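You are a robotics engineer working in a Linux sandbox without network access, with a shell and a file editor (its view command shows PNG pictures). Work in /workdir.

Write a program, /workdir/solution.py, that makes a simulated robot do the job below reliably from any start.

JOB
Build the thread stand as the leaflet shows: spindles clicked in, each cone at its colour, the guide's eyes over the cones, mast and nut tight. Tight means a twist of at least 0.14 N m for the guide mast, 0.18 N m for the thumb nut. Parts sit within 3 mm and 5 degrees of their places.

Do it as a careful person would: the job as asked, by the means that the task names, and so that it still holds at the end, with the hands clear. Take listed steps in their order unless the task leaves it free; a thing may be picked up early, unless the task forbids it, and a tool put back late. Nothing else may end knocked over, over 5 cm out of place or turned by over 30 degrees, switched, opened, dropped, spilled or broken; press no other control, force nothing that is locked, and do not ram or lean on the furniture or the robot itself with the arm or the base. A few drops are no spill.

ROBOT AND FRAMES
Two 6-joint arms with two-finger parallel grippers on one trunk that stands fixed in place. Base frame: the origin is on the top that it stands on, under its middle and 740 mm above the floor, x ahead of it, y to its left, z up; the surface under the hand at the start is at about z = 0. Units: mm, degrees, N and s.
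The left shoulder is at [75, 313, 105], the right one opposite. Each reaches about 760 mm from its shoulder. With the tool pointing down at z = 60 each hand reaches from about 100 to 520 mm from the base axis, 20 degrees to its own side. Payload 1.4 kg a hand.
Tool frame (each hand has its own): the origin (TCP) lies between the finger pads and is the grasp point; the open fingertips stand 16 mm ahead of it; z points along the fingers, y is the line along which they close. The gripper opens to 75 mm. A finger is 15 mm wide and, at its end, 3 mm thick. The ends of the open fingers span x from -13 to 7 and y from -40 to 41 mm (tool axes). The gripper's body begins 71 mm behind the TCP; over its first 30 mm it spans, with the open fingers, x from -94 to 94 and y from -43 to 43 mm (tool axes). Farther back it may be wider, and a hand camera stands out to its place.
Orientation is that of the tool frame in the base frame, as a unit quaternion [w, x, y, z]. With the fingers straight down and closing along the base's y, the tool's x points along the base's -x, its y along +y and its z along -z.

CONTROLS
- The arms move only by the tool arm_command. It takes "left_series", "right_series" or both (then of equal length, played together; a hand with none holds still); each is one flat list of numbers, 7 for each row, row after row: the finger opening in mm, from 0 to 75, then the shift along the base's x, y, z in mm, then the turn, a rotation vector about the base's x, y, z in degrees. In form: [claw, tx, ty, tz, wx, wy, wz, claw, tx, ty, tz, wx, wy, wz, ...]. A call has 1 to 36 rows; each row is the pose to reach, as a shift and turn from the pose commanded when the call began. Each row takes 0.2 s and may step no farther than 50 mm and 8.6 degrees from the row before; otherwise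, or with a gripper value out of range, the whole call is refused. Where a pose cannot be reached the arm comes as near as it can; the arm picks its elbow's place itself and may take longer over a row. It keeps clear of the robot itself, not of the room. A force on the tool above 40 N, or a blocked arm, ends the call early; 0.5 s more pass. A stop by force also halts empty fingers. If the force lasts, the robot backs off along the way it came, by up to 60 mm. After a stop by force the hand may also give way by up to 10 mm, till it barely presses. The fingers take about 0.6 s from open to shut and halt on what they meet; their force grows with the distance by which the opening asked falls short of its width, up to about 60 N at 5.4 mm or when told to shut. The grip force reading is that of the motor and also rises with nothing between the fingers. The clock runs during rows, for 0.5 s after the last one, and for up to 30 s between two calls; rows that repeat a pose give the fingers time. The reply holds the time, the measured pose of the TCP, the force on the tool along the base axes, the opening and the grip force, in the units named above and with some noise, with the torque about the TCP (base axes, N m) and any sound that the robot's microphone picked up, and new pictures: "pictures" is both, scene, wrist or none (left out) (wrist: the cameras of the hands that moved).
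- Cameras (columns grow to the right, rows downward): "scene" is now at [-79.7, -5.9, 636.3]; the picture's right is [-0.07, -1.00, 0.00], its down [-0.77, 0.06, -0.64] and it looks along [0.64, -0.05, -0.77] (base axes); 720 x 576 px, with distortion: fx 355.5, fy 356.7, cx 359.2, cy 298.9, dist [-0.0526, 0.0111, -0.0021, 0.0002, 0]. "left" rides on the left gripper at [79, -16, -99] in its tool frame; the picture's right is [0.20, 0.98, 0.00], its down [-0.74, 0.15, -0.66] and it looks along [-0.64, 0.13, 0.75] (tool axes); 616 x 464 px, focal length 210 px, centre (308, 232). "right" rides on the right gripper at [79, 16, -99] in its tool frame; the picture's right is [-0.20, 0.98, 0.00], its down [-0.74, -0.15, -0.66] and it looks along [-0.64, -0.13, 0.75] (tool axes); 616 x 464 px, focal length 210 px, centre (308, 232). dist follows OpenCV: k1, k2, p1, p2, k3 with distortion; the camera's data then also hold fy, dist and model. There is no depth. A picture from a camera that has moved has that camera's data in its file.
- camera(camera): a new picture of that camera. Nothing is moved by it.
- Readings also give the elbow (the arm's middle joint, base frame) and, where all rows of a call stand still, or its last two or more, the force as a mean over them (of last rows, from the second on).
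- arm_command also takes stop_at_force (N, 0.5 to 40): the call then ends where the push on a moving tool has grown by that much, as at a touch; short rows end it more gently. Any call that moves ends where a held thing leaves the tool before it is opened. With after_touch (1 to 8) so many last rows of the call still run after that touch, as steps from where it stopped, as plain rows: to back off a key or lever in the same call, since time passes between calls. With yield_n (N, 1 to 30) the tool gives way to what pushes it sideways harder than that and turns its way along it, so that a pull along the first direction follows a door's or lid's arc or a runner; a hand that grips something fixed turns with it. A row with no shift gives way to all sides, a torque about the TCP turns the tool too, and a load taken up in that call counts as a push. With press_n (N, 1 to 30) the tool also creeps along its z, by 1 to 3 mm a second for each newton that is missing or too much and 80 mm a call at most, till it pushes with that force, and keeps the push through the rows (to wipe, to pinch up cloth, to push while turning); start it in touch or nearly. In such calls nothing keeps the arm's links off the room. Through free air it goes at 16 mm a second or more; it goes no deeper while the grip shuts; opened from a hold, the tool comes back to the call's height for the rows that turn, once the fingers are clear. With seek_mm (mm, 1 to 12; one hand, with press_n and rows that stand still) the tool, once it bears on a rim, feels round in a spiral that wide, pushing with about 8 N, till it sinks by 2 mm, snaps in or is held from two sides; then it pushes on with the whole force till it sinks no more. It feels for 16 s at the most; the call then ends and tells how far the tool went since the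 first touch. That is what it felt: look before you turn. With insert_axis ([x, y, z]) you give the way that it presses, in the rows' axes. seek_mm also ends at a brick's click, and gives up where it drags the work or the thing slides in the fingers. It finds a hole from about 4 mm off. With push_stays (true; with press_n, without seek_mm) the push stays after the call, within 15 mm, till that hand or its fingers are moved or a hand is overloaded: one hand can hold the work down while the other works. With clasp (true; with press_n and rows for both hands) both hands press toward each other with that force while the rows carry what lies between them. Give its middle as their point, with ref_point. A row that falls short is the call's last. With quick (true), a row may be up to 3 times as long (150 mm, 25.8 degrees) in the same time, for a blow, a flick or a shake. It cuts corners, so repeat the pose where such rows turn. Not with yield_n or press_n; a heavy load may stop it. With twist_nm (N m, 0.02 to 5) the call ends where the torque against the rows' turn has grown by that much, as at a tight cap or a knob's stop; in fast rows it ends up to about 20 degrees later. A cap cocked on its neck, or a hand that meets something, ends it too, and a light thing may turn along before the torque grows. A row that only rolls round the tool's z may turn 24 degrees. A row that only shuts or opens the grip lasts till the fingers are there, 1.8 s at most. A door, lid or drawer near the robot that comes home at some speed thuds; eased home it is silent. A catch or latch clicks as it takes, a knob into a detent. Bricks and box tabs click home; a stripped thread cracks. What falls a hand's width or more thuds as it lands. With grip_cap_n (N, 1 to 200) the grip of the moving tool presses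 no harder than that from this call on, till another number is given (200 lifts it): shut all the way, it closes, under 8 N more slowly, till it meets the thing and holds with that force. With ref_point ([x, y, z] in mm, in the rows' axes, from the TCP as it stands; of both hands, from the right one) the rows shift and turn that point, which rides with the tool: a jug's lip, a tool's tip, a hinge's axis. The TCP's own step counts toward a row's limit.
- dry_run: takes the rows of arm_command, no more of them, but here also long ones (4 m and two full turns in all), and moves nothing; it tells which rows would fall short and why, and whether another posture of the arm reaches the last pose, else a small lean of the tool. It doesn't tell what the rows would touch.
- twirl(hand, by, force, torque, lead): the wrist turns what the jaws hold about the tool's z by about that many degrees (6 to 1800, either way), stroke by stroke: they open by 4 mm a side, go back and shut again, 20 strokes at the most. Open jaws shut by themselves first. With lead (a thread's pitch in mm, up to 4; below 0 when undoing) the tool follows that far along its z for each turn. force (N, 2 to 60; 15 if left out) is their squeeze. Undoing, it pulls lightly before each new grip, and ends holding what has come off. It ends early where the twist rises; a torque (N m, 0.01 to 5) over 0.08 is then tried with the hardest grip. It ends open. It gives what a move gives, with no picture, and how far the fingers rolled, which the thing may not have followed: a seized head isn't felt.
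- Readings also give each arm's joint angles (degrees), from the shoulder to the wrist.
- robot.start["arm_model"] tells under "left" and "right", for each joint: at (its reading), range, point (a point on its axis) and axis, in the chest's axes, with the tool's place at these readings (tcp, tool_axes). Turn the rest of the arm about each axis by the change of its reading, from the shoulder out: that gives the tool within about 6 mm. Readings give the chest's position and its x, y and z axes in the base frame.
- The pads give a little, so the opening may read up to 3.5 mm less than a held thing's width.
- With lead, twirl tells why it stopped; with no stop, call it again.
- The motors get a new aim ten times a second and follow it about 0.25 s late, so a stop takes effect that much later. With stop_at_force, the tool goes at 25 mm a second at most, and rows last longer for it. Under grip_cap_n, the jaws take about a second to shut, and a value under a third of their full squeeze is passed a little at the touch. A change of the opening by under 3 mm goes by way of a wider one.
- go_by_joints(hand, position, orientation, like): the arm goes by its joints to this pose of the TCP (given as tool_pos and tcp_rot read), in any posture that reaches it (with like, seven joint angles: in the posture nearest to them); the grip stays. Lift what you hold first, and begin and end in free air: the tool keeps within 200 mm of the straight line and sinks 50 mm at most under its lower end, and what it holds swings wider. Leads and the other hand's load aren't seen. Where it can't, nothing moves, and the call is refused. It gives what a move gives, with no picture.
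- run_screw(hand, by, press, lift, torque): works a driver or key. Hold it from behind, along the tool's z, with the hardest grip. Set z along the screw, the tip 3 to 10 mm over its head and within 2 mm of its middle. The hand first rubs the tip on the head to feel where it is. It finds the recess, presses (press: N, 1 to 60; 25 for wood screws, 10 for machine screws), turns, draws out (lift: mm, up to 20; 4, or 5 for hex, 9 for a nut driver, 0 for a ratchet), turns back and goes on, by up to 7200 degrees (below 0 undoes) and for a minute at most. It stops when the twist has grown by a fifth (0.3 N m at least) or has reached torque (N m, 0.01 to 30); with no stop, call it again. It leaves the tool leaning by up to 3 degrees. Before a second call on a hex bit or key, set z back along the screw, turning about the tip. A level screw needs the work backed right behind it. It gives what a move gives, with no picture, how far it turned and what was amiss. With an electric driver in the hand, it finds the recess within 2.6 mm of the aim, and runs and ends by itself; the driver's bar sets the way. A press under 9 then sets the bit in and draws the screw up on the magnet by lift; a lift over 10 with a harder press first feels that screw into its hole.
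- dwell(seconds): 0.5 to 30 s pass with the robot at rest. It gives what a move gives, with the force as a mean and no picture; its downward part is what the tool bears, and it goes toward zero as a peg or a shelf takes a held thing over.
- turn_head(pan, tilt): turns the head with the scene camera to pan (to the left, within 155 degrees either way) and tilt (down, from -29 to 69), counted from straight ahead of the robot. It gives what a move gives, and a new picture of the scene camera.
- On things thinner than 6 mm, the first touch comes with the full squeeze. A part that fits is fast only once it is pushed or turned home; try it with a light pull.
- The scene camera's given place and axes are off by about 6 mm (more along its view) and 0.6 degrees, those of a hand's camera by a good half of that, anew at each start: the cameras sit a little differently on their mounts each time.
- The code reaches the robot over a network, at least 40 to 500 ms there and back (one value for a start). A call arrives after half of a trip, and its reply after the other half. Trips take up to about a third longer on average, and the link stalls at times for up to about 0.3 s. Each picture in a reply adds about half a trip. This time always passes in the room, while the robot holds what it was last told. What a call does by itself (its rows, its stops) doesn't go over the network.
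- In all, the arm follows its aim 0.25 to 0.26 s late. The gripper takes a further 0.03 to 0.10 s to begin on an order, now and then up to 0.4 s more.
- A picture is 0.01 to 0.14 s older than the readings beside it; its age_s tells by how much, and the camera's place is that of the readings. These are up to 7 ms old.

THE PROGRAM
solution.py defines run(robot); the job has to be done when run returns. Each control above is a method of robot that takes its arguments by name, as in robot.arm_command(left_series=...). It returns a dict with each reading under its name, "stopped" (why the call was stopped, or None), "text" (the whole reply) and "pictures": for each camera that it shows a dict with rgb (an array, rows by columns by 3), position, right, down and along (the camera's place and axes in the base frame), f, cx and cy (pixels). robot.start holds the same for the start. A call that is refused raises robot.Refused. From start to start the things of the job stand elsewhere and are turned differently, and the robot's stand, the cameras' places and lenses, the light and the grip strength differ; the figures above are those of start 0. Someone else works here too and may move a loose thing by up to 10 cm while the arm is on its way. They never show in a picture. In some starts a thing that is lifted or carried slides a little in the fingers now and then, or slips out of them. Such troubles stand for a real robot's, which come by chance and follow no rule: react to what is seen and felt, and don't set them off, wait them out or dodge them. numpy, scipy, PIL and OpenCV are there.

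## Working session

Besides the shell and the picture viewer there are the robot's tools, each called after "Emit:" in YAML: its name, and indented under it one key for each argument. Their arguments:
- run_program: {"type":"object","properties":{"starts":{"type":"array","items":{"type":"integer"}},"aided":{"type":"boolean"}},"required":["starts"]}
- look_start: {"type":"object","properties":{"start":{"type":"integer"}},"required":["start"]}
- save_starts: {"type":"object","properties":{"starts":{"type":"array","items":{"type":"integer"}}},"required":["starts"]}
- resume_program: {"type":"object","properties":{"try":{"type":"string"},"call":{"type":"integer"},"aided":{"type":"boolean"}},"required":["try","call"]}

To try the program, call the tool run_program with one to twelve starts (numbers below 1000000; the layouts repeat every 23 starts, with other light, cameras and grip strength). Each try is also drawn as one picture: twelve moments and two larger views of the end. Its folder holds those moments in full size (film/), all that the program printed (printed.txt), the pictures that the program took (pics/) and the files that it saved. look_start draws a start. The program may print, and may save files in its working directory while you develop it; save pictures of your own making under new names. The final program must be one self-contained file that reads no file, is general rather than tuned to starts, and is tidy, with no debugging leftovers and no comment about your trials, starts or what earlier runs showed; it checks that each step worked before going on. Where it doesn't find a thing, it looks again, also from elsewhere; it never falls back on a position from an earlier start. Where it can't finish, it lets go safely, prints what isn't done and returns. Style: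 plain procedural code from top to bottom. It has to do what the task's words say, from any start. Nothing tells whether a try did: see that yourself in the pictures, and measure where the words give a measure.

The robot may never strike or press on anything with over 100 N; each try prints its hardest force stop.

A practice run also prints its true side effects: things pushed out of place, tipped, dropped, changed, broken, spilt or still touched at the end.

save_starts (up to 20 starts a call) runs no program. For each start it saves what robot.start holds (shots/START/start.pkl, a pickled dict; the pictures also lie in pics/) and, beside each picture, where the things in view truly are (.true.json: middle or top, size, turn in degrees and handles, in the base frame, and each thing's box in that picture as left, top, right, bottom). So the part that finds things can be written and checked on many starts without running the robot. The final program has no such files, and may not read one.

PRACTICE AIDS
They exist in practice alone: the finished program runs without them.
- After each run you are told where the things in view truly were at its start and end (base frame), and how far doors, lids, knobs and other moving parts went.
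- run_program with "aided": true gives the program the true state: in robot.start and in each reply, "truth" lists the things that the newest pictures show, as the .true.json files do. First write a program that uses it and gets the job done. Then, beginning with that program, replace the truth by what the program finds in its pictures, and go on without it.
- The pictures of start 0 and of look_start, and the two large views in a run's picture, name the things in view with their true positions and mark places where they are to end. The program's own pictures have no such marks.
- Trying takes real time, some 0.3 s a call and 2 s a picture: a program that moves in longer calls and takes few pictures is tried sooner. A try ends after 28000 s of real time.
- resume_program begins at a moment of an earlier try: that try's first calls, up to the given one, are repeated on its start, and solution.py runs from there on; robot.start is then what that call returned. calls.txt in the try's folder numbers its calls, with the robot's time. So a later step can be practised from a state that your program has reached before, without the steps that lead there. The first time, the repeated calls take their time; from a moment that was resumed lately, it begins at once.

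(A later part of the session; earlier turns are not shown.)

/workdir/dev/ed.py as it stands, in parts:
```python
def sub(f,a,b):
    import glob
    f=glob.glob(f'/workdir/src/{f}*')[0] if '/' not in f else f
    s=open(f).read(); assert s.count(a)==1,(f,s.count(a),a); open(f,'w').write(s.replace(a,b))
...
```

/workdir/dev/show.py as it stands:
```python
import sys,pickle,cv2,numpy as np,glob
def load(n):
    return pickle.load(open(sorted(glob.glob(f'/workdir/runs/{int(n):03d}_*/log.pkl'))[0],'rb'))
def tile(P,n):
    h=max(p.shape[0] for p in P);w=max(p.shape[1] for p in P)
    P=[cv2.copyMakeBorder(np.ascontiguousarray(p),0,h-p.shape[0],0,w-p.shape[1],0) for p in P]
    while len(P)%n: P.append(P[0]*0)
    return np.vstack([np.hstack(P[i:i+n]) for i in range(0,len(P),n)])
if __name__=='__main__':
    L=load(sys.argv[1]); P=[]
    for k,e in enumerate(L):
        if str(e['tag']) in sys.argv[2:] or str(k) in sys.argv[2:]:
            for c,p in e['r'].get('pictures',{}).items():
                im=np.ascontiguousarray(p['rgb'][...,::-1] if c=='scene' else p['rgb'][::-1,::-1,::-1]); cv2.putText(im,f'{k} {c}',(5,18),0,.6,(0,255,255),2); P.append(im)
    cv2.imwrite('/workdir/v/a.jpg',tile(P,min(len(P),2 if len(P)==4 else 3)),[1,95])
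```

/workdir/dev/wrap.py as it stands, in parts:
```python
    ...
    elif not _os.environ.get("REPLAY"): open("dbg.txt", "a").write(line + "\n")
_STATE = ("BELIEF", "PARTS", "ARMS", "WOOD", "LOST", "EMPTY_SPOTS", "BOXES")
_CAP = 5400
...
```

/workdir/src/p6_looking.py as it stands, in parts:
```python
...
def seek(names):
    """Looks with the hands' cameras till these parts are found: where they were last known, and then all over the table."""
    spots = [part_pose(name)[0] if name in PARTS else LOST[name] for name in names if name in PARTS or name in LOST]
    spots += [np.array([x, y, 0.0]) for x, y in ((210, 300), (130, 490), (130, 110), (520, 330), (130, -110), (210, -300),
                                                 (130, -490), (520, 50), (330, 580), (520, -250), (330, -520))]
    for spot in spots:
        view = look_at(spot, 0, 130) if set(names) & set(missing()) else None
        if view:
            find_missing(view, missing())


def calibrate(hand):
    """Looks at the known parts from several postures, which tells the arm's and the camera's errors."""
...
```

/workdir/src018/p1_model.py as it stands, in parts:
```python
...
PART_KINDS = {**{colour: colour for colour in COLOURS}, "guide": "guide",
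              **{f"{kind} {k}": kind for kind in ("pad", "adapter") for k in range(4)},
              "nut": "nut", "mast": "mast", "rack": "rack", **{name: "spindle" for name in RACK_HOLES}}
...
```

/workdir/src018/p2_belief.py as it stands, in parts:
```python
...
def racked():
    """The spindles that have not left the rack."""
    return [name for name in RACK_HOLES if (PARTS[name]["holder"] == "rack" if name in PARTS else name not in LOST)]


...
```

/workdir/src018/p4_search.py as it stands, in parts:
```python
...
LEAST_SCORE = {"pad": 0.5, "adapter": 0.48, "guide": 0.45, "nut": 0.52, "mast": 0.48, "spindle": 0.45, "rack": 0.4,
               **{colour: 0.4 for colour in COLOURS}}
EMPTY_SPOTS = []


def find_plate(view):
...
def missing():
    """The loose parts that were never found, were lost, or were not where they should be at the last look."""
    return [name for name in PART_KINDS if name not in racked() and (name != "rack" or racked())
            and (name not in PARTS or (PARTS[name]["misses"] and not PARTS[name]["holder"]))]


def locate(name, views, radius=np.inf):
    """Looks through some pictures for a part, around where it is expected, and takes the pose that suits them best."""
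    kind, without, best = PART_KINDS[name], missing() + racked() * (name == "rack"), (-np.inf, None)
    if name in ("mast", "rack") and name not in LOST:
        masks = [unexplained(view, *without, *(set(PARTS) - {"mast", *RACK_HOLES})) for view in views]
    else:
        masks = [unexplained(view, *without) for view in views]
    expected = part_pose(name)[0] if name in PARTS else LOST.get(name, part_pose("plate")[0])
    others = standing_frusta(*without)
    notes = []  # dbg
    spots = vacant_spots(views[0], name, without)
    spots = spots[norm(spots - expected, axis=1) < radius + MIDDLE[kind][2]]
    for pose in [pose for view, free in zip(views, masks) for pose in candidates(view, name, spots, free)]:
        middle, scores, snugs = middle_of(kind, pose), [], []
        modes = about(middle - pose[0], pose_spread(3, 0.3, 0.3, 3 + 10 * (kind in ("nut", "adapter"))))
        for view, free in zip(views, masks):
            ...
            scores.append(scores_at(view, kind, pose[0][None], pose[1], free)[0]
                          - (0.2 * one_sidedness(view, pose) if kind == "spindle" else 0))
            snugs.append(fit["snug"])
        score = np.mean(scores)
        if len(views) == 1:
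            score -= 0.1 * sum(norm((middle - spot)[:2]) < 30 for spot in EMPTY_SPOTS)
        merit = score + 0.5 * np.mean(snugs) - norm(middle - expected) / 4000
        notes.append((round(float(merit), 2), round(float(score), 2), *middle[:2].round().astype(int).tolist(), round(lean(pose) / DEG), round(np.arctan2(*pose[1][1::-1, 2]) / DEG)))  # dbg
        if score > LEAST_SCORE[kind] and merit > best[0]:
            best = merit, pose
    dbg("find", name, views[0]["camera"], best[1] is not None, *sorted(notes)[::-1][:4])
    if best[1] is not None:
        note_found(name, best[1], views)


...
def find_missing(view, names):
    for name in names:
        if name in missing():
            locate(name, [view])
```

```bash
cd /workdir; cat src/p8*.py
```

```text
# ------------------------------------------------------------------ picking up

def miss_of(pose, goal):
    """The shift and turn from a pose to a goal."""
    return np.r_[goal[0] - pose[0], turn_vector(goal[1] @ pose[1].T)]


def height_over(name, seat):
    return (part_pose(name)[0] - seat_pose(seat)[0])[2]


def off_axis(name, seat):
    return norm((part_pose(name)[0] - seat_pose(seat)[0])[:2])


def aligned(name, seat, height):
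    """The pose at a height over a seat that a part reaches with the least spin."""
    spin = heading(seat_pose(seat)[1].T @ part_pose(name)[1])
    return seat_pose(seat, height, spin - wrap(spin, np.pi / 2) * (name == "guide" and seat["base"] == "plate"))


def settle(hand, pose_of, goal, spread, tries=7):
    """Nudges the arm until a pose that rides with the tool is within a spread of its goal. Returns the distance left."""
    allowed = np.diag(1 / spread)
    for count in range(tries):
        miss = miss_of(pose_of(), goal)
        dbg("   miss", miss[:3], miss[3:] / DEG)
        if norm(allowed @ miss) < 1 + 0.2 * max(count - 2, 0):
            break
        nudge(hand, pose_of()[0], miss, allowed)
    return norm(pose_of()[0] - goal[0])


def shift(hand, goal, speed, learn=True):
    follow(hand, straight(hand, goal, speed), learn)


def confirm(hand, name, reach, *also):
    """Looks whether a part is still where it was, and searches the same picture for those that are not."""
    holder, view = PARTS[name]["holder"], look(hand, *also, name, reach=reach)
    absent = [other for other, seen in view["seen"].items() if seen is False]
    gone = holder != "plate" and PARTS[name]["misses"] > (2 if holder == "rack" else 0)
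    if gone:
        forget(name)
    find_missing(view, absent)
    if gone:
        EMPTY_SPOTS.append(LOST[name])
    if gone or set(also) & set(absent):
        raise Trouble(f"the {PART_KINDS[name]} is not where it was")


def grip_on(hand, name):
    return chain(invert(part_pose(name)), tool_pose(hand))


def shut_on(hand, name, force=200):
    set_grip(hand, 0, force)
    ARMS[hand]["width"] = ARMS[hand]["gap"] + 1.5
    if abs(ARMS[hand]["width"] - hold_of(PART_KINDS[name], grip_on(hand, name))[1]) > 5:
        if PARTS[name]["holder"] != "plate":
            forget(name)
        raise Trouble(f"the fingers missed the {PART_KINDS[name]}")


def note_grasp(hand, name):
    """The part now rides with the hand, and the shut fingers have centred it between them."""
    height = hold_of(PART_KINDS[name], grip_on(hand, name))[0]

    def pinched():
        return chain(own_pose(name), (height * UP, np.eye(3)))
    hand_over(name, hand)
    doubt(name, about(pinched()[0] - own_pose(name)[0], np.r_[0.7, 2.5, 0.7, np.array([2, 1.2, 2]) * DEG]))
    rates, (place, axes) = sensitivity(pinched, [name]), pinched()
    rows = np.array([rates[1], np.cross(axes[:, 2], [0, 1, 0]) @ rates[3:]])
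    information = np.diag(1 / np.array([0.3, 0.4 * DEG]) ** 2)
    fuse(rows, information, -information @ [place[1], axes[1, 2]])
    PARTS[name]["misses"] = 0


def grasp(plan):
    """Goes to a part, makes sure that it is there, and shuts the fingers on it."""
    hand, name = plan["hand"], plan["name"]
    kind, arm, rise = PARTS[name]["kind"], ARMS[hand], GRIPS[PARTS[name]["kind"]]["rise"]

    def aim(height=0.0):
        return raised(chain(part_pose(name), plan["grip"]), height)
    arm["failed"].append(aim())
    park(OTHER[hand])
    arm["grip"] = plan["opening"]
    travel(hand, joints_for(hand, aim(rise)))
    confirm(hand, name, 280, *filter(None, [PARTS[name]["holder"]]))
    if stance_cost(hand, aim(), arm["grip"], 0, surroundings(name), 4) == np.inf:
        raise Trouble(f"something is in the way to the {kind}")
    if norm(miss_of(tool_pose(hand), aim())[:2]) > 8:
        shift(hand, aim(rise - 10), 0.3)
    shift(hand, aim(3), 0.3)
    confirm(hand, name, 0)
    if settle(hand, lambda: tool_pose(hand), aim(), pose_spread(1.2, 1.2, 1.5, 4)) > 5:
        raise Trouble(f"the fingers don't get to the {kind}")
    shut_on(hand, name)
    dbg("gap", arm["gap"], miss_of(tool_pose(hand), aim())[:3])
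    arm["failed"].pop()
    note_grasp(hand, name)


def check_hold(hand, *also):
    """Makes sure that the part is still in the fingers, and sees how it lies there. Returns the view."""
    name = held_by(hand)
    before = own_pose(name)  # dbg
    if ARMS[hand]["gap"] + 1.5 < 0.7 * ARMS[hand]["width"]:
        raise Trouble(f"the {PART_KINDS[name]} has slipped")
    view = look(hand, name, *also, reach=0)
    if not view["seen"][name]:
        measure(view, name, 0.55, 3.5 * looseness(name))
    dbg("  held", ARMS[hand]["gap"], PARTS[name]["misses"], miss_of(before, own_pose(name)) / np.r_[1, 1, 1, DEG, DEG, DEG])
    if PARTS[name]["misses"] > 2:
        raise Trouble(f"the {PART_KINDS[name]} has shifted in the fingers")
    if view["seen"].get("plate") is False:
        raise Trouble("the base plate is not where it was")
    return view


def draw_out(hand, name):
    """Draws a gripped spindle straight out of its hole, and makes sure that the rack stays behind."""
    hole, rack = seat_on("rack", RACK_HOLES[name] - PIN * UP), part_pose("rack")
    dbg("  draw", lean(part_pose(name)) / DEG, miss_of(part_pose(name), aligned(name, hole, 0))[:3])
    if lean(part_pose(name)) > 1.2 * DEG:
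        settle(hand, lambda: part_pose(name), aligned(name, hole, 1), pose_spread(1.2, 3, 0.9, 10), 3)
    start = tool_pose(hand)
    shift(hand, raised(start, 26), 0.15)
    view = check_hold(hand)
    if measure(view, "rack") is False:
        measure(view, "rack", 0.7, about(rack[1] @ RACK_HOLES[name], pose_spread(3, 15, 4, 2)))
    dbg("  rack", view["fits"].get("rack") if "fits" in view else None)
    PARTS["rack"]["misses"] = 0
    dbg("  drawn", height_over(name, hole), miss_of(rack, part_pose("rack")) / np.r_[1, 1, 1, DEG, DEG, DEG], PARTS["rack"]["misses"])
    if height_over(name, hole) < PIN and seat_pose(hole, PIN)[0][2] > RACK_TOP + 8:
        shift(hand, start, 0.15)
        hand_over(name, "rack")
        note_found("rack", rack, [])
        raise Trouble("the rack came up with the spindle")


def pick(plan):
    hand, name = plan["hand"], plan["name"]
    from_rack = name in racked()
    grasp(plan)
    if from_rack:
        draw_out(hand, name)
    else:
        shift(hand, raised(tool_pose(hand), GRIPS[PARTS[name]["kind"]]["rise"]), 0.3)
        check_hold(hand)


# ------------------------------------------------------------------ setting down

PLAY = {"mast": 1.4, "spindle": 1.5, "pad": 1.6, "adapter": 1.6, "guide": 1.0, "nut": 1.2, **{colour: 3.5 for colour in COLOURS}}
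AIMS = np.vstack([np.zeros(3), 1.4 * SAMPLES[:300, :3] * [1, 1, 0], -1.4 * SAMPLES[:300, :3] * [1, 1, 0]])


def clicked():
    return "snap" in ROBOT["heard"] or "click" in ROBOT["heard"]


def carrying(hand, goal):
    """The tool's pose that brings the held part to a pose."""
    return chain(goal, invert(own_pose(held_by(hand))))


def occupant(kind, seat):
    """The part of this kind that is already on the seat's pin or in its hole, if any."""
    for name, part in PARTS.items():
        started = part["holder"] in SIDE and height_over(name, seat) < seat["entry"] - 2.5
        if part["kind"] == kind and off_axis(name, seat) < 12 and (started or part["holder"] == "plate"):
            return name
    return None


def bring_over(hand, name, seat):
    """Carries the held part over its seat. Returns the spin that it is to have there."""
    cost, spin = place_cost(hand, PARTS[name]["kind"], invert(own_pose(name)), seat, surroundings(name), 3)
    if cost == np.inf:
        raise Trouble(f"the {PARTS[name]['kind']} is held so that it can't be set in place")
    travel(hand, joints_for(hand, carrying(hand, seat_pose(seat, seat["entry"] + 15, spin))))
    return spin


def mouth_of(seat, spin, stack):
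    """The pose in which a part meets its hole, or the tip of the pin that stands among the parts of this stack."""
    place, axes = seat_pose(seat, seat["entry"], spin)
    for foot, pin in (part_pose(name) for name in stack if PARTS[name]["kind"] in ("mast", "spindle")):
        place = foot + pin[:, 2] * (place - foot)[2]
    return place, axes


def try_entry(hand, name, goal, stack):
    """Pushes the held part gently down from a pose at the mouth of its seat, and tells whether it has gone in."""
    enough, play = 3.7 if name == "nut" else 5.2, PLAY[PART_KINDS[name]]
    for push in (8, 11) if name == "mast" else (8, 11, 14):
        shift(hand, carrying(hand, raised(goal, -push)), 0.08, learn=False)
        miss = miss_of(part_pose(name), goal)
        dbg("  lowered", -miss[:3], ARMS[hand]["force"])
        if miss[2] > enough:
            check_hold(hand, "plate", *stack)
            miss = miss_of(part_pose(name), goal)
            dbg("  seen at", -miss[:3], lean(part_pose(name)) / DEG)
            if miss[2] > enough - 0.8 and norm(miss[:2]) < 3.5 + play:
                return True
        if miss[2] < (3 if norm(miss[:2]) > 1 + play else 1.5):
            break
    return False


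def insert(hand, name, seat):
    """Brings the held part to its seat and starts it in the hole or on the pin.

    Each time that it stays on the rim, that spot becomes unlikely, and the likeliest one left is tried,
    allowing for how the arm drifts on its way down.
    """
    kind, spin, odds, drift = PARTS[name]["kind"], bring_over(hand, name, seat), np.ones(len(AIMS)), np.zeros(3)
    spread = (pose_spread(0.6, 2.5, 1.5, 1.5) if kind == "guide" else pose_spread(2.2, 6, 4, 20) if kind in COLOURS else
              pose_spread(0.9, 3, 2, 10) if kind in ("pad", "adapter") else pose_spread(0.6, 2.5, 1, 10))
    stack = [other for other, part in PARTS.items() if part["holder"] == "plate" and off_axis(other, seat) < 10]
    check_hold(hand, "plate", *stack)
    for attempt in range(12):
        chances = np.exp(-(norm(AIMS - AIMS[:, None], axis=2) / PLAY[kind]) ** 2) @ odds
        aim = AIMS[np.argmax(chances) if attempt else 0] - drift, np.eye(3)
        shift(hand, carrying(hand, raised(chain(aim, mouth_of(seat, spin, stack)), 4)), 0.2)
        check_hold(hand, "plate", *stack)
        goal = chain(aim, mouth_of(seat, spin, stack))
        dbg("  aim", aim[0][:2], (mouth_of(seat, spin, stack)[0] - seat_pose(seat)[0])[:2])
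        settle(hand, lambda: part_pose(name), raised(goal, 3), spread)
        if try_entry(hand, name, goal, stack) or (kind == "spindle" and clicked()):
            return
        tried = (part_pose(name)[0] - mouth_of(seat, spin, stack)[0]) * [1, 1, 0]
        odds *= 1 - 0.8 * np.exp(-(norm(AIMS - tried, axis=1) / PLAY[kind]) ** 4)
        drift += 0.6 * (np.clip(tried - aim[0], -2.5, 2.5) - drift)
    shift(hand, raised(tool_pose(hand), 15), 0.2)
    raise Trouble(f"the {kind} does not go on")


def withdraw(hand, height):
    joints = ARMS[hand]["joints"]
    follow(hand, paced(hand, [lifted(hand, joints, part) for part in np.linspace(0, height, 6)], 0.4))


def let_go(hand, kind):
    """Opens the fingers and draws them up, clear of a part of this kind."""
    set_grip(hand, max(min(ARMS[hand]["width"] + 18, 75), ARMS[hand]["grip"]))
    withdraw(hand, GRIPS[kind]["rise"])


def set_down(hand, name, seat):
    """Sets the held part on the table."""
    kind = PARTS[name]["kind"]
    bring_over(hand, name, seat)
    look(hand, name, reach=0)
    shift(hand, carrying(hand, aligned(name, seat, 5)), 0.2)
    settle(hand, lambda: part_pose(name), aligned(name, seat, 5), pose_spread(5, 2, 1.5, 10))
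    shift(hand, carrying(hand, aligned(name, seat, -3)), 0.08, learn=False)
    set_part(name, kind, resting(kind, part_pose(name)), pose_spread(4, 0.1, 0.1, 3), pivot=MIDDLE[kind][2])
    let_go(hand, kind)
    confirm(hand, name, 220)


# ------------------------------------------------------------------ fastening

FIRM_TWIST = 0.42


def press(hand, point, force):
    """Presses straight down at a point for a moment."""
    joints = ARMS[hand]["joints"]
    way = np.linalg.solve(jacobian(hand, joints, point), np.r_[-UP, 0, 0, 0])
    rest, push = joints + leads(hand, joints, way), pushing(hand, joints, point, -force * UP)
    play(hand, [rest + share * push for share in (0.2, 0.4, 0.6, 0.8, 1, 1)])
    dbg("  press", force, ARMS[hand]["force"], miss_of(pose_at(hand, joints), tool_pose(hand))[:3])
    relax(hand)


def click_in(hand, name, seat):
    """Presses a spindle, harder and harder, until it is heard to click."""
    shift(hand, carrying(hand, aligned(name, seat, 0)), 0.08, learn=False)
    for force in (6, 9, 13, 18):
        press(hand, part_pose(name)[0], force)
        if clicked():
            seat["fast"] = True
            hand_over(name, "plate")
            let_go(hand, "spindle")
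            return
        check_hold(hand, "plate")
        if height_over(name, seat) > PIN - 4:
            break
    raise Trouble("the spindle does not click in")


def slide_on(hand, name, seat):
    """Takes a part down its pin, as far as there is room for the hand, and lets it go well centred."""
    shift(hand, carrying(hand, aligned(name, seat, max(seat["stop"] - 2, 3))), 0.17, learn=False)
    if not seat["stop"]:
        check_hold(hand, "plate")
        spread = pose_spread(1.5, 1.5, 2, 0.6) if name == "guide" else pose_spread(0.9, 1.5, 1.5, 10)
        settle(hand, lambda: part_pose(name), aligned(name, seat, 2), spread, 5)
    dbg("  down", miss_of(seat_pose(seat, seat["stop"]), part_pose(name))[:3], ARMS[hand]["force"])
    hand_over(name, "plate")
    let_go(hand, PARTS[name]["kind"])


def twist(hand, point, torque):
    """Twists the gripped part steadily clockwise for a moment. Returns the twist with which it resists."""
    joints = ARMS[hand]["joints"]
    way = np.linalg.solve(jacobian(hand, joints, point), np.r_[0, 0, 0, -UP])
    rest, push = joints + leads(hand, joints, way), pushing(hand, joints, point, 0 * UP, -torque * UP)
    play(hand, [rest + 0.8 * push] + [rest + push] * 3)
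    dbg("  twist", torque, ARMS[hand]["torque"], ARMS[hand]["force"], miss_of(pose_at(hand, joints), tool_pose(hand))[5] / DEG, ARMS[hand]["gap"])
    return ARMS[hand]["torque"][2]


def screw_on(hand, name, seat):
    """Turns a part down its thread, stroke by stroke, until it stands firm against a twist well above the one asked for."""
    kind = PARTS[name]["kind"]
    shift(hand, carrying(hand, aligned(name, seat, max(height_over(name, seat) - 6, 0))), 0.08, learn=False)
    head = GRIPS[kind]["holds"][0]
    if lean(tool_pose(hand)) < 115 * DEG or hold_of(kind, grip_on(hand, name)) != head:
        raise Trouble(f"the {kind} needs another grip to be screwed")
    grip, middle = invert(own_pose(name)), bearing(hand, seat_pose(seat)[0])
    grip = chain((np.zeros(3), rot_z(np.arctan2(grip[1][0, 1], grip[1][1, 1]))), grip)
    set_part(name, kind, raised(seat["pose"], height_over(name, seat)), pose_spread(0.2, 1.5, 0.2, 0), "plate")

    def joints_at(angle):
        return joints_for(hand, chain((part_pose(name)[0], rot_z(angle)), grip))

    def angle_now():
        across = tool_pose(hand)[1][:, 1]
        return middle + wrap(np.arctan2(-across[0], across[1]) - middle)

    def arc(end, speed):
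        return paced(hand, [joints_at(angle) for angle in np.linspace(angle_now(), end, 30)], speed)

    def end_of_arc(step):
        angle, world = middle, surroundings(name)
        while abs(angle - middle) < 80 * DEG and joint_margin(joints_at(angle + step)) > 5 * DEG and stance_cost(
                hand, pose_at(hand, joints_at(angle + step)), head[1] + 24, 0, world) < 9:
            angle += step
        return angle

    def tighten():
        set_grip(hand, 0)
        felt = [twist(hand, part_pose(name)[0], 0.5)]
        while felt[-1] < FIRM_TWIST and angle_now() > last and len(felt) < 25 and (len(felt) < 3 or np.mean(felt[-3:]) > 0.14):
            felt.append(twist(hand, part_pose(name)[0], 0.7))
        relax(hand)
        return felt[-1] >= FIRM_TWIST or (len(felt) == 25 and np.mean(felt[-10:]) > 0.75 * FIRM_TWIST)
    first, last, stops = end_of_arc(2 * DEG), end_of_arc(-2 * DEG), 0
    dbg("screw", height_over(name, seat), first / DEG, last / DEG)
    for stroke in range(45):
        shut_on(hand, name, 30)
        place, path = part_pose(name)[0], arc(last, 0.6 if height_over(name, seat) < 1.8 else 0.9)
        commands = [command + pushing(hand, joints, place, -2 * UP) for command, joints in zip(led(hand, path), path)]
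        stopped = play(hand, commands + [commands[-1], path[-1] + ARMS[hand]["ease"]], twist_nm=0.25)["stopped"]
        dbg("  stroke", stroke, ARMS[hand]["torque"], miss_of(seat_pose(seat), chain(tool_pose(hand), invert(grip)))[:3], ARMS[hand]["gap"])
        stops = stops + 1 if stopped else 0
        tight = stopped and tighten()
        set_grip(hand, head[1] + 18)
        doubt(name, about(0 * UP, pose_spread(0, 0.7, 0, 0)))
        if stopped or stroke % 2 == 0:
            look(hand, *(["mast", "guide"] if kind == "nut" else []), name, "plate", reach=0)
            dbg("  height", height_over(name, seat), wrap(heading(own_pose("guide")[1]), np.pi / 2) / DEG if kind == "nut" else "")
        if tight and height_over(name, seat) < 2:
            seat["fast"] = True
            withdraw(hand, GRIPS[kind]["rise"])
            return
        if stops > 5:
            raise Trouble(f"the {kind} jams before it is down")
        follow(hand, arc(first, 1))
    raise Trouble(f"the {kind} does not get tight")


def sits_well(name, seat, limit):
    """Whether a part on the plate is within so many millimetres of its place, and the guide's eyes as well."""
    place, axes = own_pose(name)
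    miss, askew = place - seat["pose"][0], abs(wrap(heading(axes), np.pi / 2)) * norm(HOLES[0]) * (name == "guide")
    return max(norm(miss[:2]), abs(miss[2]) - 0.7, askew) < limit and lean((place, axes)) < 3.5 * DEG


def inspect(name, seat, hand=None):
    """Sees how a part sits that was let go on its pin or in its hole, and from other sides too where in doubt."""
    kind, seen = PART_KINDS[name], False
    spread = (pose_spread(0.2, 2, 0.4, 0) if kind in ("mast", "spindle", "nut") else
              pose_spread(2 if kind in COLOURS else 0.6, 3, 1, 3))
    set_part(name, kind, spun(seat["pose"], heading(own_pose(name)[1]) if name in PARTS else 0), spread, "plate")
    for aside in (0, 40, -40):
        view = (look(hand, "plate", name, reach=220) if hand and not aside else
                look_at(middle_of(kind, seat_pose(seat)), aside, 70, "plate", name))
        if view and (view["seen"][name] or measure(view, name, 0.6, about(0 * UP, pose_spread(1, seat["entry"] / 3, 4, 12)))):
            seen = True
        dbg("PLACED", name, seen, own_pose(name)[0] - seat["pose"][0], lean(own_pose(name)) / DEG, wrap(heading(own_pose(name)[1]), np.pi / 2) / DEG)
        if seen and sits_well(name, seat, 1.8):
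            return
    if not seen and not seat["fast"] and (PARTS[name]["misses"] or not hand):
        forget(name)
```

```bash
cd /workdir; cat dev/lib.py dev/f2.py dev/smoke.py dev/ed.py dev/lg.sh; ls runs | tail -20
```

```text
import os,sys,glob,pickle,json,time
sys.path.insert(0,'/workdir/dev')
from show import tile
for _f in sorted(glob.glob('/workdir/src/p*.py')): exec(compile(open(_f).read(),_f,'exec'))
def dbg(*a):
    if os.environ.get("ECHO"): print(*a)
    NOTES.append(a)
NOTES=[]
np.set_printoptions(suppress=True,linewidth=190,precision=2)
def ortho(view,name,rgb,w=40,z0=-8,z1=None,s=6,draw=True):
    kind=PARTS[name]['kind'];pose=PARTS[name]['fit']['pose'] if PARTS[name].get('fit') else part_pose(name); eye=camera_pose(view)[0]
    z1=z1 or HEIGHT[kind]+8; c=pose[0]+pose[1][:,2]*(z0+z1)/2
    d=(c-eye)/norm(c-eye); u=np.cross(d,pose[1][:,2]);u/=norm(u); v=np.cross(u,d); hh=max((z1-z0)/2,w*.8)
    a,b=np.meshgrid(np.arange(-w,w,1/s),np.arange(hh,-hh,-1/s))
    im=cv2.remap(np.ascontiguousarray(rgb[...,::-1]),np.float32(pixels_of(view,c+a[...,None]*u+b[...,None]*v)),None,cv2.INTER_CUBIC); im=(255*(im/255)**.7).astype(np.uint8)
    if draw:
      for X in outline(view,kind,pose,standing_frusta(name))[0]:
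        r=X-eye; Y=eye+r*((c-eye)@d)/(r@d)-c; cv2.circle(im,(int((Y@u+w)*s+.5),int((hh-Y@v)*s+.5)),1,(255,0,255),-1)
    return im
def overlay(view,rgb,names=None,s=1):
    im=np.ascontiguousarray(rgb[...,::-1]).copy(); im[cv2.Canny(view['hidden'].astype(np.uint8)*255,50,100)>0]=(255,255,0); im=cv2.resize(im,None,fx=s,fy=s,interpolation=cv2.INTER_CUBIC)
    for n in names or PARTS:
        X=outline(view,PARTS[n]['kind'],part_pose(n),standing_frusta(n))[0]
        for u,v in ((pixels_of(view,X)+.5)*s).astype(int): im[v:v+1+(s>1),u:u+1+(s>1)]=(255,0,255)
    return im if view['camera']=='scene' else np.ascontiguousarray(im[::-1,::-1])
def report():
    sd=np.sqrt(np.diag(BELIEF['cov']))
    for h in SIDE:
        sc=np.r_[np.full(18,1/DEG),1,1,1,np.full(3,1/DEG),1,1,1,np.full(3,1/DEG)]; v=value(h)*sc; s=sd[BELIEF['slots'][h]]*sc
        print(h,'off',v[:6],'flex',v[7:11],'play',v[12:18],'seat',v[18:24],'foot',v[24:],'sd',s[18:21])
    print('scene',value('scene')*np.r_[1,1,1,np.full(3,1/DEG)],'plate',part_pose('plate')[0],heading(part_pose('plate')[1])/DEG)
def load_at(f,i):
    """belief of the last saved state at or before call i"""
    import rp
    d=rp.folder(f); n=max(k for k in (int(x.split('_')[-1][:-4]) for x in glob.glob(d+'/state_*.pkl')) if k<=i); S=pickle.load(open(f'{d}/state_{n}.pkl','rb'))
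    start_belief(); EMPTY_SPOTS.clear(); row=S.pop('RACK_HOLES',None)
    for k,v in S.items():
        if k in globals(): globals()[k].clear(); (globals()[k].extend if isinstance(v,list) else globals()[k].update)(v)
    if row is not None:
        for p in PARTS.values(): p['unsure']=False
        (m,ax),_=BOXES.pop('rack'); set_part('rack','rack',(np.r_[m[:2],RACK_TOP],ax),pose_spread(3,.1,.1,2))
        for s in RACK_HOLES:
            if not PARTS[s].get('handled'): set_part(s,'spindle',(RACK_HOLES[s]-PIN*UP,np.eye(3)),pose_spread(.3,.2,.2,0),'rack',PIN)
    global LOG,FILES,AT
    LOG,FILES=rp.pics(d); AT=n
def view_at(i):
    global AT
    for e in LOG[AT+1:i+1]:
        if e['r']: note_reply(e['r'])
    AT=i; c=next(iter(LOG[i]['r']['pictures'])); rgb=cv2.imread(FILES[i,c])[...,::-1]
    v=make_view(c,dict(LOG[i]['r']['pictures'][c],rgb=rgb)); v['raw']=rgb; return v
def zoom(v,name,size=400,s=2):
    im=overlay(v,v['raw'],[name] if name in PARTS else ['plate'],s); c=pixels_of(v,middle_of(PART_KINDS[name],part_pose(name)) if name in PARTS else LOST[name])*s
    if v['camera']!='scene': c=np.array(im.shape[1::-1])-c
    return cv2.getRectSubPix(im,(size,size),tuple(map(float,np.clip(c,0,im.shape[1::-1]))))
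"""lost part search: f2.py RUN:START name idx[+idx]..."""
exec(open('lib.py').read())
name=sys.argv[2]; P=[]
for a in sys.argv[3:]:
    I=list(map(int,a.split('+'))); load_at(sys.argv[1],I[0]); NOTES.clear()
    n=name if name in PARTS or name in LOST else next(k for k,p in PARTS.items() if p['kind']==name and p.get('handled') and not p['holder'])
    if n in PARTS: forget(n)
    V=[]
    for i in I:
        V.append(view_at(i))
        for o in PARTS:
            if o not in racked(): measure(V[-1],o); PARTS[o]['misses']=0
    t=time.time(); locate(n,V); print(a,round(time.time()-t,1),*NOTES[0][2:],part_pose(n)[0].round(1) if n in PARTS else None,[v.get('fits',{}).get(n) for v in V])
    P+=[zoom(v,n) for v in V]
cv2.imwrite('../v/a.jpg',tile(P,4))
"""Kinematic stand-in for the robot: finds Python errors and planning dead ends. smoke.py RUN:START ...  (env DROP=p: random drops)"""
__name__='x'
exec(open('t7.py').read())
import collections
def keep_state(*a): pass
CL=[0,0]; rng=np.random.default_rng(int(os.environ.get('SEED',0))); DROP=float(os.environ.get('DROP',0)); FELL={}
def play(hand,commands,**o):
    arm=ARMS[hand]; arm['command']=commands[-1]; note_joints(hand,commands[-1]-arm['ease']); CL[0]+=1; CL[1]+=.5+.2*len(commands)
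    arm['force']=np.zeros(3); arm['torque']=np.array([0,0,.5]); ROBOT['heard']='snap'
    arm['gap']=arm['grip']
    if arm['grip']==0:
        p=tool_pose(hand)[0]; n=min((n for n in PARTS if n not in('plate','rack')),key=lambda n:norm(chain(part_pose(n),(GRIPS[PARTS[n]['kind']]['height']*UP,I))[0]-p)); arm['gap']=GRIPS[PARTS[n]['kind']]['width']-1.5
        if held_by(hand) in FELL: arm['gap']=0
        elif held_by(hand) and rng.random()<DROP:
            if rng.random()<.5: FELL[n]=part_pose(n)[0]; arm['gap']=0; raise Trouble('drop '+n)
            raise Trouble('force '+n)
        if 'twist_nm' in o:
            BELIEF['mean'][BELIEF['slots'][n][2]]-=1; return dict(stopped='torque')
    return dict(stopped=None)
def act(*a,**k): pass
def take_stand(h,j): pass
def snap(c): return {}
def look(c,*f,reach=0): return dict(seen=collections.defaultdict(lambda:all(n not in FELL for n in f),plate=True))
def measure(v,n,*a,**k): return n not in FELL
def find_missing(v,names):
    for n in list(FELL):
      if n in missing():
        k=PART_KINDS[n]; a=rng.choice(RESTING_LEANS_DEG[k][:1 if k=='guide' else 9])
        for _ in range(500):
            sp=(FELL[n]+rng.normal(0,50,3))*[1,1,0]; P=standing_on(k,sp+17*over_plate(sp)*UP,rot_z(rng.uniform(0,7))@rot_y(a*DEG))
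            if gaps_to(placed(P,SKIN[k]),surroundings(n))[:-1].min()>-1: break
        print('  fell',n,a,sp.round()); set_part(n,k,P,pose_spread(1,1,1,1)); PARTS[n]['unsure']=True; PARTS[n]['P']=P; KEPT[n]=P; del FELL[n]
KEPT={}
def locate(n,views,r): set_part(n,PART_KINDS[n],KEPT[n],pose_spread(1,1,1,1))
for i in sys.argv[1:]:
    load(i); NOTES.clear(); t0=time.time(); CL[:]=0,0; ROBOT['pan']=5; FELL.clear()
    for a in ARMS.values(): a.update(command=a['joints'],ease=np.zeros(6),friction=np.ones(6),gap=75)
    try:
      for seats,fasten in leaflet():
        for kind,seat in hardest_first(seats):
            if any(p['kind']==kind and p['holder']!='plate' for p in PARTS.values()): install(kind,seat,fasten)
            else: set_part(next(n for n in PART_KINDS if PART_KINDS[n]==kind and n not in PARTS),kind,seat['pose'],pose_spread(1,1,1,1),'plate')
      for h in SIDE: park(h)
    except Trouble as x: print('FAILED',x)
    print(i,CL,'cpu',round(time.time()-t0),'tight travels',[round(n[3]) for n in NOTES if n[0]=='  travel' and n[3]<0],'screw',[round(n[2]-n[3]) for n in NOTES if n[0]=='screw'],[(n[1],round(n[3])) for n in NOTES if n[0]=='PLAN' and n[3]>7],flush=True)
def sub(f,a,b):
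    import glob
    f=glob.glob(f'/workdir/src/{f}*')[0] if '/' not in f else f
    s=open(f).read(); assert s.count(a)==1,(f,s.count(a),a); open(f,'w').write(s.replace(a,b))
def setfn(f,name,text):
    import glob,re
    f=glob.glob(f'/workdir/src/{f}*')[0]; s=open(f).read()
    m=re.search(r'^def '+name+r'\(.*?(?=\n\n\n|\Z)',s,re.S|re.M); assert m,name
    open(f,'w').write(s[:m.start()]+text.strip('\n')+s[m.end():] if text else s[:m.start()]+s[m.end()+3:])
#!/bin/bash
# lg.sh RUN START LO HI [exclude regex]
f=$(printf "/workdir/runs/%03d_start$2/dbg.txt" $1)
awk -v lo=$3 -v hi=$4 '{n=substr($1,2)+0; if(n>=lo&&n<=hi)print}' $f | grep -v "${5:-miss \|travel\|STATE\|stroke\|height\|TEXT stop}" | tr -s ' ' | cut -c1-${W:-190}
017_start54
017_start55
017_start58
017_start59
017_start63
017_start65
017_start68
018_start47
018_start48
018_start53
018_start54
018_start59
018_start63
018_start73
018_start74
018_start79
018_start83
018_start84
018_start85
019_start53
```

```bash
cd /workdir; cat dev/t7.py dev/crop.py
```

```text
"""offline planning: t7.py RUN:START [fall]"""
exec(open('lib.py').read())
I=np.eye(3)
def load(f):
    import rp
    load_at(f,min(int(x.split('_')[-1][:-4]) for x in glob.glob(rp.folder(f)+'/state_*.pkl')))
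    for h in SIDE: ARMS[h].update(joints=PARKED[h],grip=75,failed=[])
def tl(p): return f"{p['name'][:3]} {p['hand'][0].upper()}{np.arctan2(-p['grip'][1][2,0],-p['grip'][1][2,2])/DEG:.0f}h{hold_of(PARTS[p['name']]['kind'],p['grip'])[0]}o{p['opening']}r{np.arcsin(chain(part_pose(p['name']),p['grip'])[1][2,1])/DEG:.0f}/{p['cost']:.0f}" if 'grip' in p else 'NONE'
if __name__=='__main__':
  for i in sys.argv[1:]:
    load(i)
    steps=[[('mast',seat_on('plate',[0,0,0],13))]]+[[(k or COLOURS[c],seat_on('plate',56*CORNERS[c]+z*UP,d,s)) for c in range(4)] for k,z,d,s in (('spindle',-11,11,0),('pad',0,95,32),('adapter',10,85,22),(None,10,85,0))]+[[('guide',seat_on('plate',[0,0,165],26))],[('nut',seat_on('plate',[0,0,181],10))]]
    t0=time.time()
    for si,step in enumerate(steps):
      rng=np.random.default_rng([int(os.environ.get('SEED',0)),int(i.split(':')[1]),si])
      victim=rng.integers(len(step))
      for j,(k,seat) in enumerate(hardest_first(step)):
        names=[n for n in PARTS if PARTS[n]['kind']==k and PARTS[n]['holder']!='plate']; t=time.time()
        if not names: set_part(next(n for n in PART_KINDS if PART_KINDS[n]==k and n not in PARTS),k,seat['pose'],pose_spread(1,1,1,1),'plate'); continue
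        s=k[:2]+':'; p={}
        fall=os.environ.get('FALL') and j==victim and k[:2] in os.environ.get('K',k)
        if fall:
            names=names[:1]; n=names[0]; a=rng.choice([x for x in RESTING_LEANS_DEG[k] if x]) if k not in('pad','guide') else 0; p0=part_pose(n)[0]
            for _ in range(200):
                u=rng.random()**.6; sp=(p0*u+(1-u)*seat_pose(seat)[0]+rng.normal(0,45,3))*[1,1,0]; y=rng.uniform(0,360); P=standing_on(k,sp+17*over_plate(sp)*UP,rot_z(y*DEG)@rot_y(a*DEG))
                if gaps_to(placed(P,SKIN[k]),surroundings(n))[:-1].min()>-1 and gaps_to(np.vstack([placed(part_pose(o),SKIN[PARTS[o]['kind']]) for o in PARTS if o!=n]),(frusta_at(k,P),[]))[:-1].min()>-1: break
            forget(n); set_part(n,k,P,pose_spread(1,1,1,1)); s+=f"fell{a}@{sp[:2].round()}{'P'*int(over_plate(sp))}y{y:.0f} "
        for _ in range(6 if fall or not os.environ.get('FALL') else 0):
            p=next_move(names,seat)
            if p is NO_PLAN: p=clearing_move(names[0],seat)
            s+=tl(p)
            if 'grip' not in p or p['seat'] is seat: break
            kk=PARTS[p['name']]['kind']; s+=f">{middle_of(kk,p['seat']['pose'])[:2]}l{lean(p['seat']['pose'])/DEG:.0f} "; set_part(p['name'],kk,resting(kk,p['seat']['pose']),pose_spread(1,1,1,1))
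        if p is NO_PLAN: pickle.dump(({x:globals()[x] for x in ("BELIEF","PARTS","ARMS","LOST","BOXES")},names[0],seat),open(f'/tmp/none_{i[3:]}_{k}.pkl','wb'))
        if p and (os.environ.get('ALL') or 'NONE' in s or '>' in s or 'fell' in s or p['cost']>6): print(i,s+f" ({time.time()-t:.0f}s)",flush=True)
        set_part(p.get('name',names[0]),k,seat['pose'],pose_spread(1,1,1,1),'plate')
"""crop.py mode scale x0 y0 x1 y1 cols RUN:START:i,j,k ... (fractions of the upright picture)"""
import sys,cv2,numpy as np
import rp
from show import tile
mode=sys.argv[1]; s=float(sys.argv[2]); x0,y0,x1,y1=map(float,sys.argv[3:7]); P=[]
def add(t,im):
    h,w=im.shape[:2]; im=np.ascontiguousarray(im[int(h*y0):int(h*y1),int(w*x0):int(w*x1)]); cv2.putText(im,t,(5,18),0,.6,(0,255,255),2); P.append(im)
for a in sys.argv[8:]:
    f,want=a.rsplit(':',1); want=list(map(int,want.split(',')))
    if mode=='raw':
        L,F=rp.pics(rp.folder(f))
        for w in want:
            (i,c),p=max(((k,p) for k,p in F.items() if k[0]<=w),key=lambda x:x[0]); im=cv2.resize(cv2.imread(p),None,fx=s,fy=s,interpolation=cv2.INTER_CUBIC); add(f'{f}:{i}',im if c=='scene' else im[::-1,::-1])
    else: rp.replay(f,max(want),lambda G,i,v: add(f'{f}:{i}',rp.overlay(G,v,s=s)) if i in want else None)
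cv2.imwrite('/workdir/v/a.jpg',tile(P,int(sys.argv[7])),[1,92])
```

```bash
cd /workdir; grep -n "TROUBLE\|find nut" runs/018_start84/dbg.txt | cut -c1-200 | head -70
```

```text
15:[6] find nut scene True (0.9, 0.59, 87, -16, 0, 170)
529:[474] TROUBLE the left arm was stopped: stopped in row 9 (left hand): the held thing left the tool; the commanded pose is now the measured one
692:[613] TROUBLE the left arm was stopped: stopped in row 24 (left hand): the held thing left the tool; the commanded pose is now the measured one
697:[622] find nut scene False (0.84, 0.44, 318, 185, 0, -144) (0.73, 0.34, 326, 182, 62, 154) (0.73, 0.34, 325, 189, 62, -133) (0.71, 0.41, 317, 186, 62, 85)
699:[624] find nut scene False (0.88, 0.43, 326, 185, 62, 175) (0.78, 0.43, 319, 182, 90, 73) (0.78, 0.34, 321, 187, 62, -93) (0.76, 0.38, 327, 184, 90, -175)
701:[626] find nut scene False (0.87, 0.49, 321, 182, 0, 159) (0.82, 0.42, 323, 190, 62, -109) (0.8, 0.42, 327, 184, 90, -171) (0.76, 0.41, 321, 187, 90, -70)
703:[628] find nut scene False (0.82, 0.42, 326, 182, 62, 153) (0.78, 0.35, 325, 189, 62, -137) (0.78, 0.34, 330, 188, 180, 124) (0.73, 0.35, 326, 185, 90, 167)
706:[630] find nut scene False (0.8, 0.36, 330, 188, 180, 123) (0.77, 0.37, 326, 182, 62, 148) (0.77, 0.36, 325, 189, 62, -138) (0.71, 0.39, 319, 182, 90, 39)
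708:[632] find nut scene False (0.85, 0.4, 326, 185, 62, 179) (0.83, 0.38, 321, 182, 0, 171) (0.77, 0.41, 322, 183, 62, 106) (0.77, 0.31, 327, 184, 90, -175)
710:[634] find nut scene False (0.93, 0.5, 325, 189, 62, -132) (0.92, 0.48, 321, 185, 0, -117) (0.84, 0.44, 327, 188, 180, 74) (0.83, 0.46, 320, 186, 90, 65)
712:[636] find nut scene False (0.8, 0.42, 319, 185, 90, 82) (0.77, 0.35, 326, 185, 62, 151) (0.7, 0.36, 326, 185, 90, 166) (0.68, 0.35, 320, 186, 62, 87)
715:[639] find nut left False
718:[642] find nut left False
721:[645] find nut left False
725:[651] find nut right False (0.51, 0.24, 320, 182, 90, 152)
729:[657] find nut left False
732:[660] find nut left False
736:[666] find nut right False
739:[669] find nut right False
743:[674] find nut left False
746:[677] find nut left False
750:[682] find nut right False
753:[685] find nut right False
754:[685] TROUBLE no nut is to be found
759:[691] find nut scene False (0.81, 0.43, 319, 185, 90, 83) (0.79, 0.38, 326, 185, 62, 153) (0.76, 0.32, 321, 185, 0, -161) (0.69, 0.34, 326, 185, 90, 166)
761:[693] find nut scene False (0.91, 0.47, 326, 185, 62, 178) (0.86, 0.42, 321, 182, 0, 176) (0.83, 0.4, 323, 190, 62, -104) (0.8, 0.38, 327, 184, 90, -175)
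763:[695] find nut scene False (0.85, 0.51, 321, 185, 0, -140) (0.85, 0.45, 327, 184, 90, -173) (0.8, 0.44, 327, 188, 180, 156) (0.8, 0.38, 325, 189, 62, -144)
765:[697] find nut scene False (0.86, 0.43, 326, 185, 62, 179) (0.84, 0.47, 319, 185, 90, 71) (0.83, 0.39, 321, 185, 0, -159) (0.82, 0.38, 327, 184, 90, -173)
768:[699] find nut scene False (0.83, 0.42, 321, 190, 62, -95) (0.83, 0.37, 326, 185, 62, 177) (0.82, 0.43, 319, 185, 90, 83) (0.82, 0.39, 321, 185, 0, -158)
770:[701] find nut scene False (0.85, 0.41, 321, 188, 0, 164) (0.81, 0.38, 326, 185, 62, 176) (0.75, 0.39, 327, 184, 90, 167) (0.74, 0.36, 326, 188, 90, -109)
772:[703] find nut scene False (0.84, 0.5, 326, 187, 62, -163) (0.84, 0.47, 321, 190, 62, -95) (0.8, 0.4, 327, 184, 90, -173) (0.78, 0.45, 321, 185, 0, -144)
774:[705] find nut scene False (0.91, 0.49, 325, 189, 62, -129) (0.8, 0.37, 330, 188, 180, -159) (0.79, 0.4, 320, 183, 90, 53) (0.79, 0.36, 327, 184, 90, -174)
777:[708] find nut left False
780:[711] find nut left False
783:[714] find nut left False
787:[720] find nut right False (0.66, 0.37, 327, 188, 180, 109) (0.59, 0.3, 320, 182, 90, 157)
791:[726] find nut left False
794:[729] find nut left False
798:[735] find nut right False
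801:[738] find nut right False
805:[743] find nut left False
808:[746] find nut left False
812:[751] find nut right False
815:[754] find nut right False
816:[754] TROUBLE no nut is to be found
821:[760] find nut scene False (0.82, 0.43, 326, 185, 62, 155) (0.82, 0.39, 325, 189, 62, -130) (0.8, 0.35, 327, 184, 90, -173) (0.79, 0.36, 330, 188, 180, -161)
823:[762] find nut scene False (0.82, 0.4, 321, 188, 0, 179) (0.77, 0.34, 323, 190, 62, -108) (0.76, 0.42, 319, 185, 90, 66) (0.71, 0.4, 322, 183, 62, 104)
825:[764] find nut scene False (0.84, 0.41, 321, 190, 62, -97) (0.81, 0.48, 321, 185, 0, -161) (0.77, 0.36, 327, 184, 90, -172) (0.73, 0.4, 320, 183, 90, 43)
827:[766] find nut scene False (0.79, 0.39, 326, 185, 62, 179) (0.78, 0.41, 322, 186, 62, 97) (0.77, 0.38, 319, 185, 90, 69) (0.77, 0.37, 330, 188, 180, -178)
830:[768] find nut scene False (0.87, 0.45, 321, 190, 62, -94) (0.82, 0.42, 326, 185, 62, 178) (0.81, 0.41, 319, 185, 90, 74) (0.8, 0.43, 322, 186, 62, 102)
832:[770] find nut scene False (0.91, 0.46, 321, 185, 0, 169) (0.86, 0.42, 326, 187, 62, -113) (0.85, 0.41, 326, 185, 62, 173) (0.78, 0.46, 322, 186, 62, 101)
834:[772] find nut scene False (0.84, 0.42, 327, 184, 90, -175) (0.82, 0.46, 326, 182, 62, 151) (0.82, 0.46, 325, 189, 62, -135) (0.82, 0.45, 321, 185, 0, -145)
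836:[774] find nut scene False (0.79, 0.43, 322, 185, 90, 75) (0.78, 0.4, 326, 190, 62, -107) (0.78, 0.37, 326, 185, 62, 179) (0.74, 0.4, 322, 186, 62, 102)
839:[777] find nut left False
842:[780] find nut left False
845:[783] find nut left False
849:[789] find nut right False (0.51, 0.25, 320, 182, 90, 146)
853:[795] find nut left False
856:[798] find nut left False
860:[804] find nut right False
863:[807] find nut right False
867:[812] find nut left False
870:[815] find nut left False
874:[820] find nut right False
877:[823] find nut right False
878:[823] TROUBLE no nut is to be found
883:[829] find nut scene False (0.73, 0.35, 321, 185, 0, -92) (0.72, 0.43, 320, 186, 90, 40) (0.72, 0.42, 326, 188, 90, -122) (0.7, 0.36, 318, 193, 62, -67)
885:[831] find nut scene False (0.85, 0.42, 321, 182, 0, 163) (0.81, 0.39, 326, 187, 62, -116) (0.74, 0.35, 320, 183, 90, 46) (0.7, 0.37, 320, 186, 62, 82)
887:[833] find nut scene False (0.92, 0.46, 327, 184, 90, -175) (0.91, 0.5, 321, 185, 0, -136) (0.81, 0.4, 321, 184, 62, -76) (0.79, 0.35, 325, 189, 62, -145)
889:[835] find nut scene False (0.81, 0.4, 321, 190, 62, -97) (0.8, 0.34, 326, 185, 62, -177) (0.75, 0.43, 322, 185, 90, 79) (0.75, 0.4, 322, 183, 62, 109)
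```

```bash
cd /workdir/dev; export OMP_NUM_THREADS=1 OPENBLAS_NUM_THREADS=1; python3 - <<'E'
from ed import *
sub('p4','EMPTY_SPOTS = []\n','EMPTY_SPOTS = []\nSOUGHT_IN_VAIN = []\n')
sub('p4','''    """Looks through some pictures for a part, around where it is expected, and takes the pose that suits them best."""
    kind, without, best = PART_KINDS[name], missing() + racked() * (name == "rack"), (-np.inf, None)
''','''    """Looks through some pictures for a part, around where it is expected, and takes the pose that suits them best.

    After each search in vain, a poorer match will do.
    """
    kind, without, best = PART_KINDS[name], missing() + racked() * (name == "rack"), (-np.inf, None)
    least = LEAST_SCORE[kind] - 0.06 * min(SOUGHT_IN_VAIN.count(name), 3)
''')
sub('p4','if score > LEAST_SCORE[kind] and merit > best[0]:','if score > least and merit > best[0]:')
sub('p6','''        if view:
            find_missing(view, missing())

''','''        if view:
            find_missing(view, missing())
    SOUGHT_IN_VAIN.extend(set(names) & set(missing()))

''')
E
sed -i 's/_STATE = ("BELIEF", "PARTS", "ARMS", "WOOD", "LOST", "EMPTY_SPOTS", "BOXES")/_STATE = ("BELIEF", "PARTS", "ARMS", "WOOD", "LOST", "EMPTY_SPOTS", "BOXES", "SOUGHT_IN_VAIN")/' wrap.py
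python3 crop.py raw 2 0 0 1 1 2 18:84:622,720,639,651
```

```text
(no output)
```

View /workdir/v/a.jpg

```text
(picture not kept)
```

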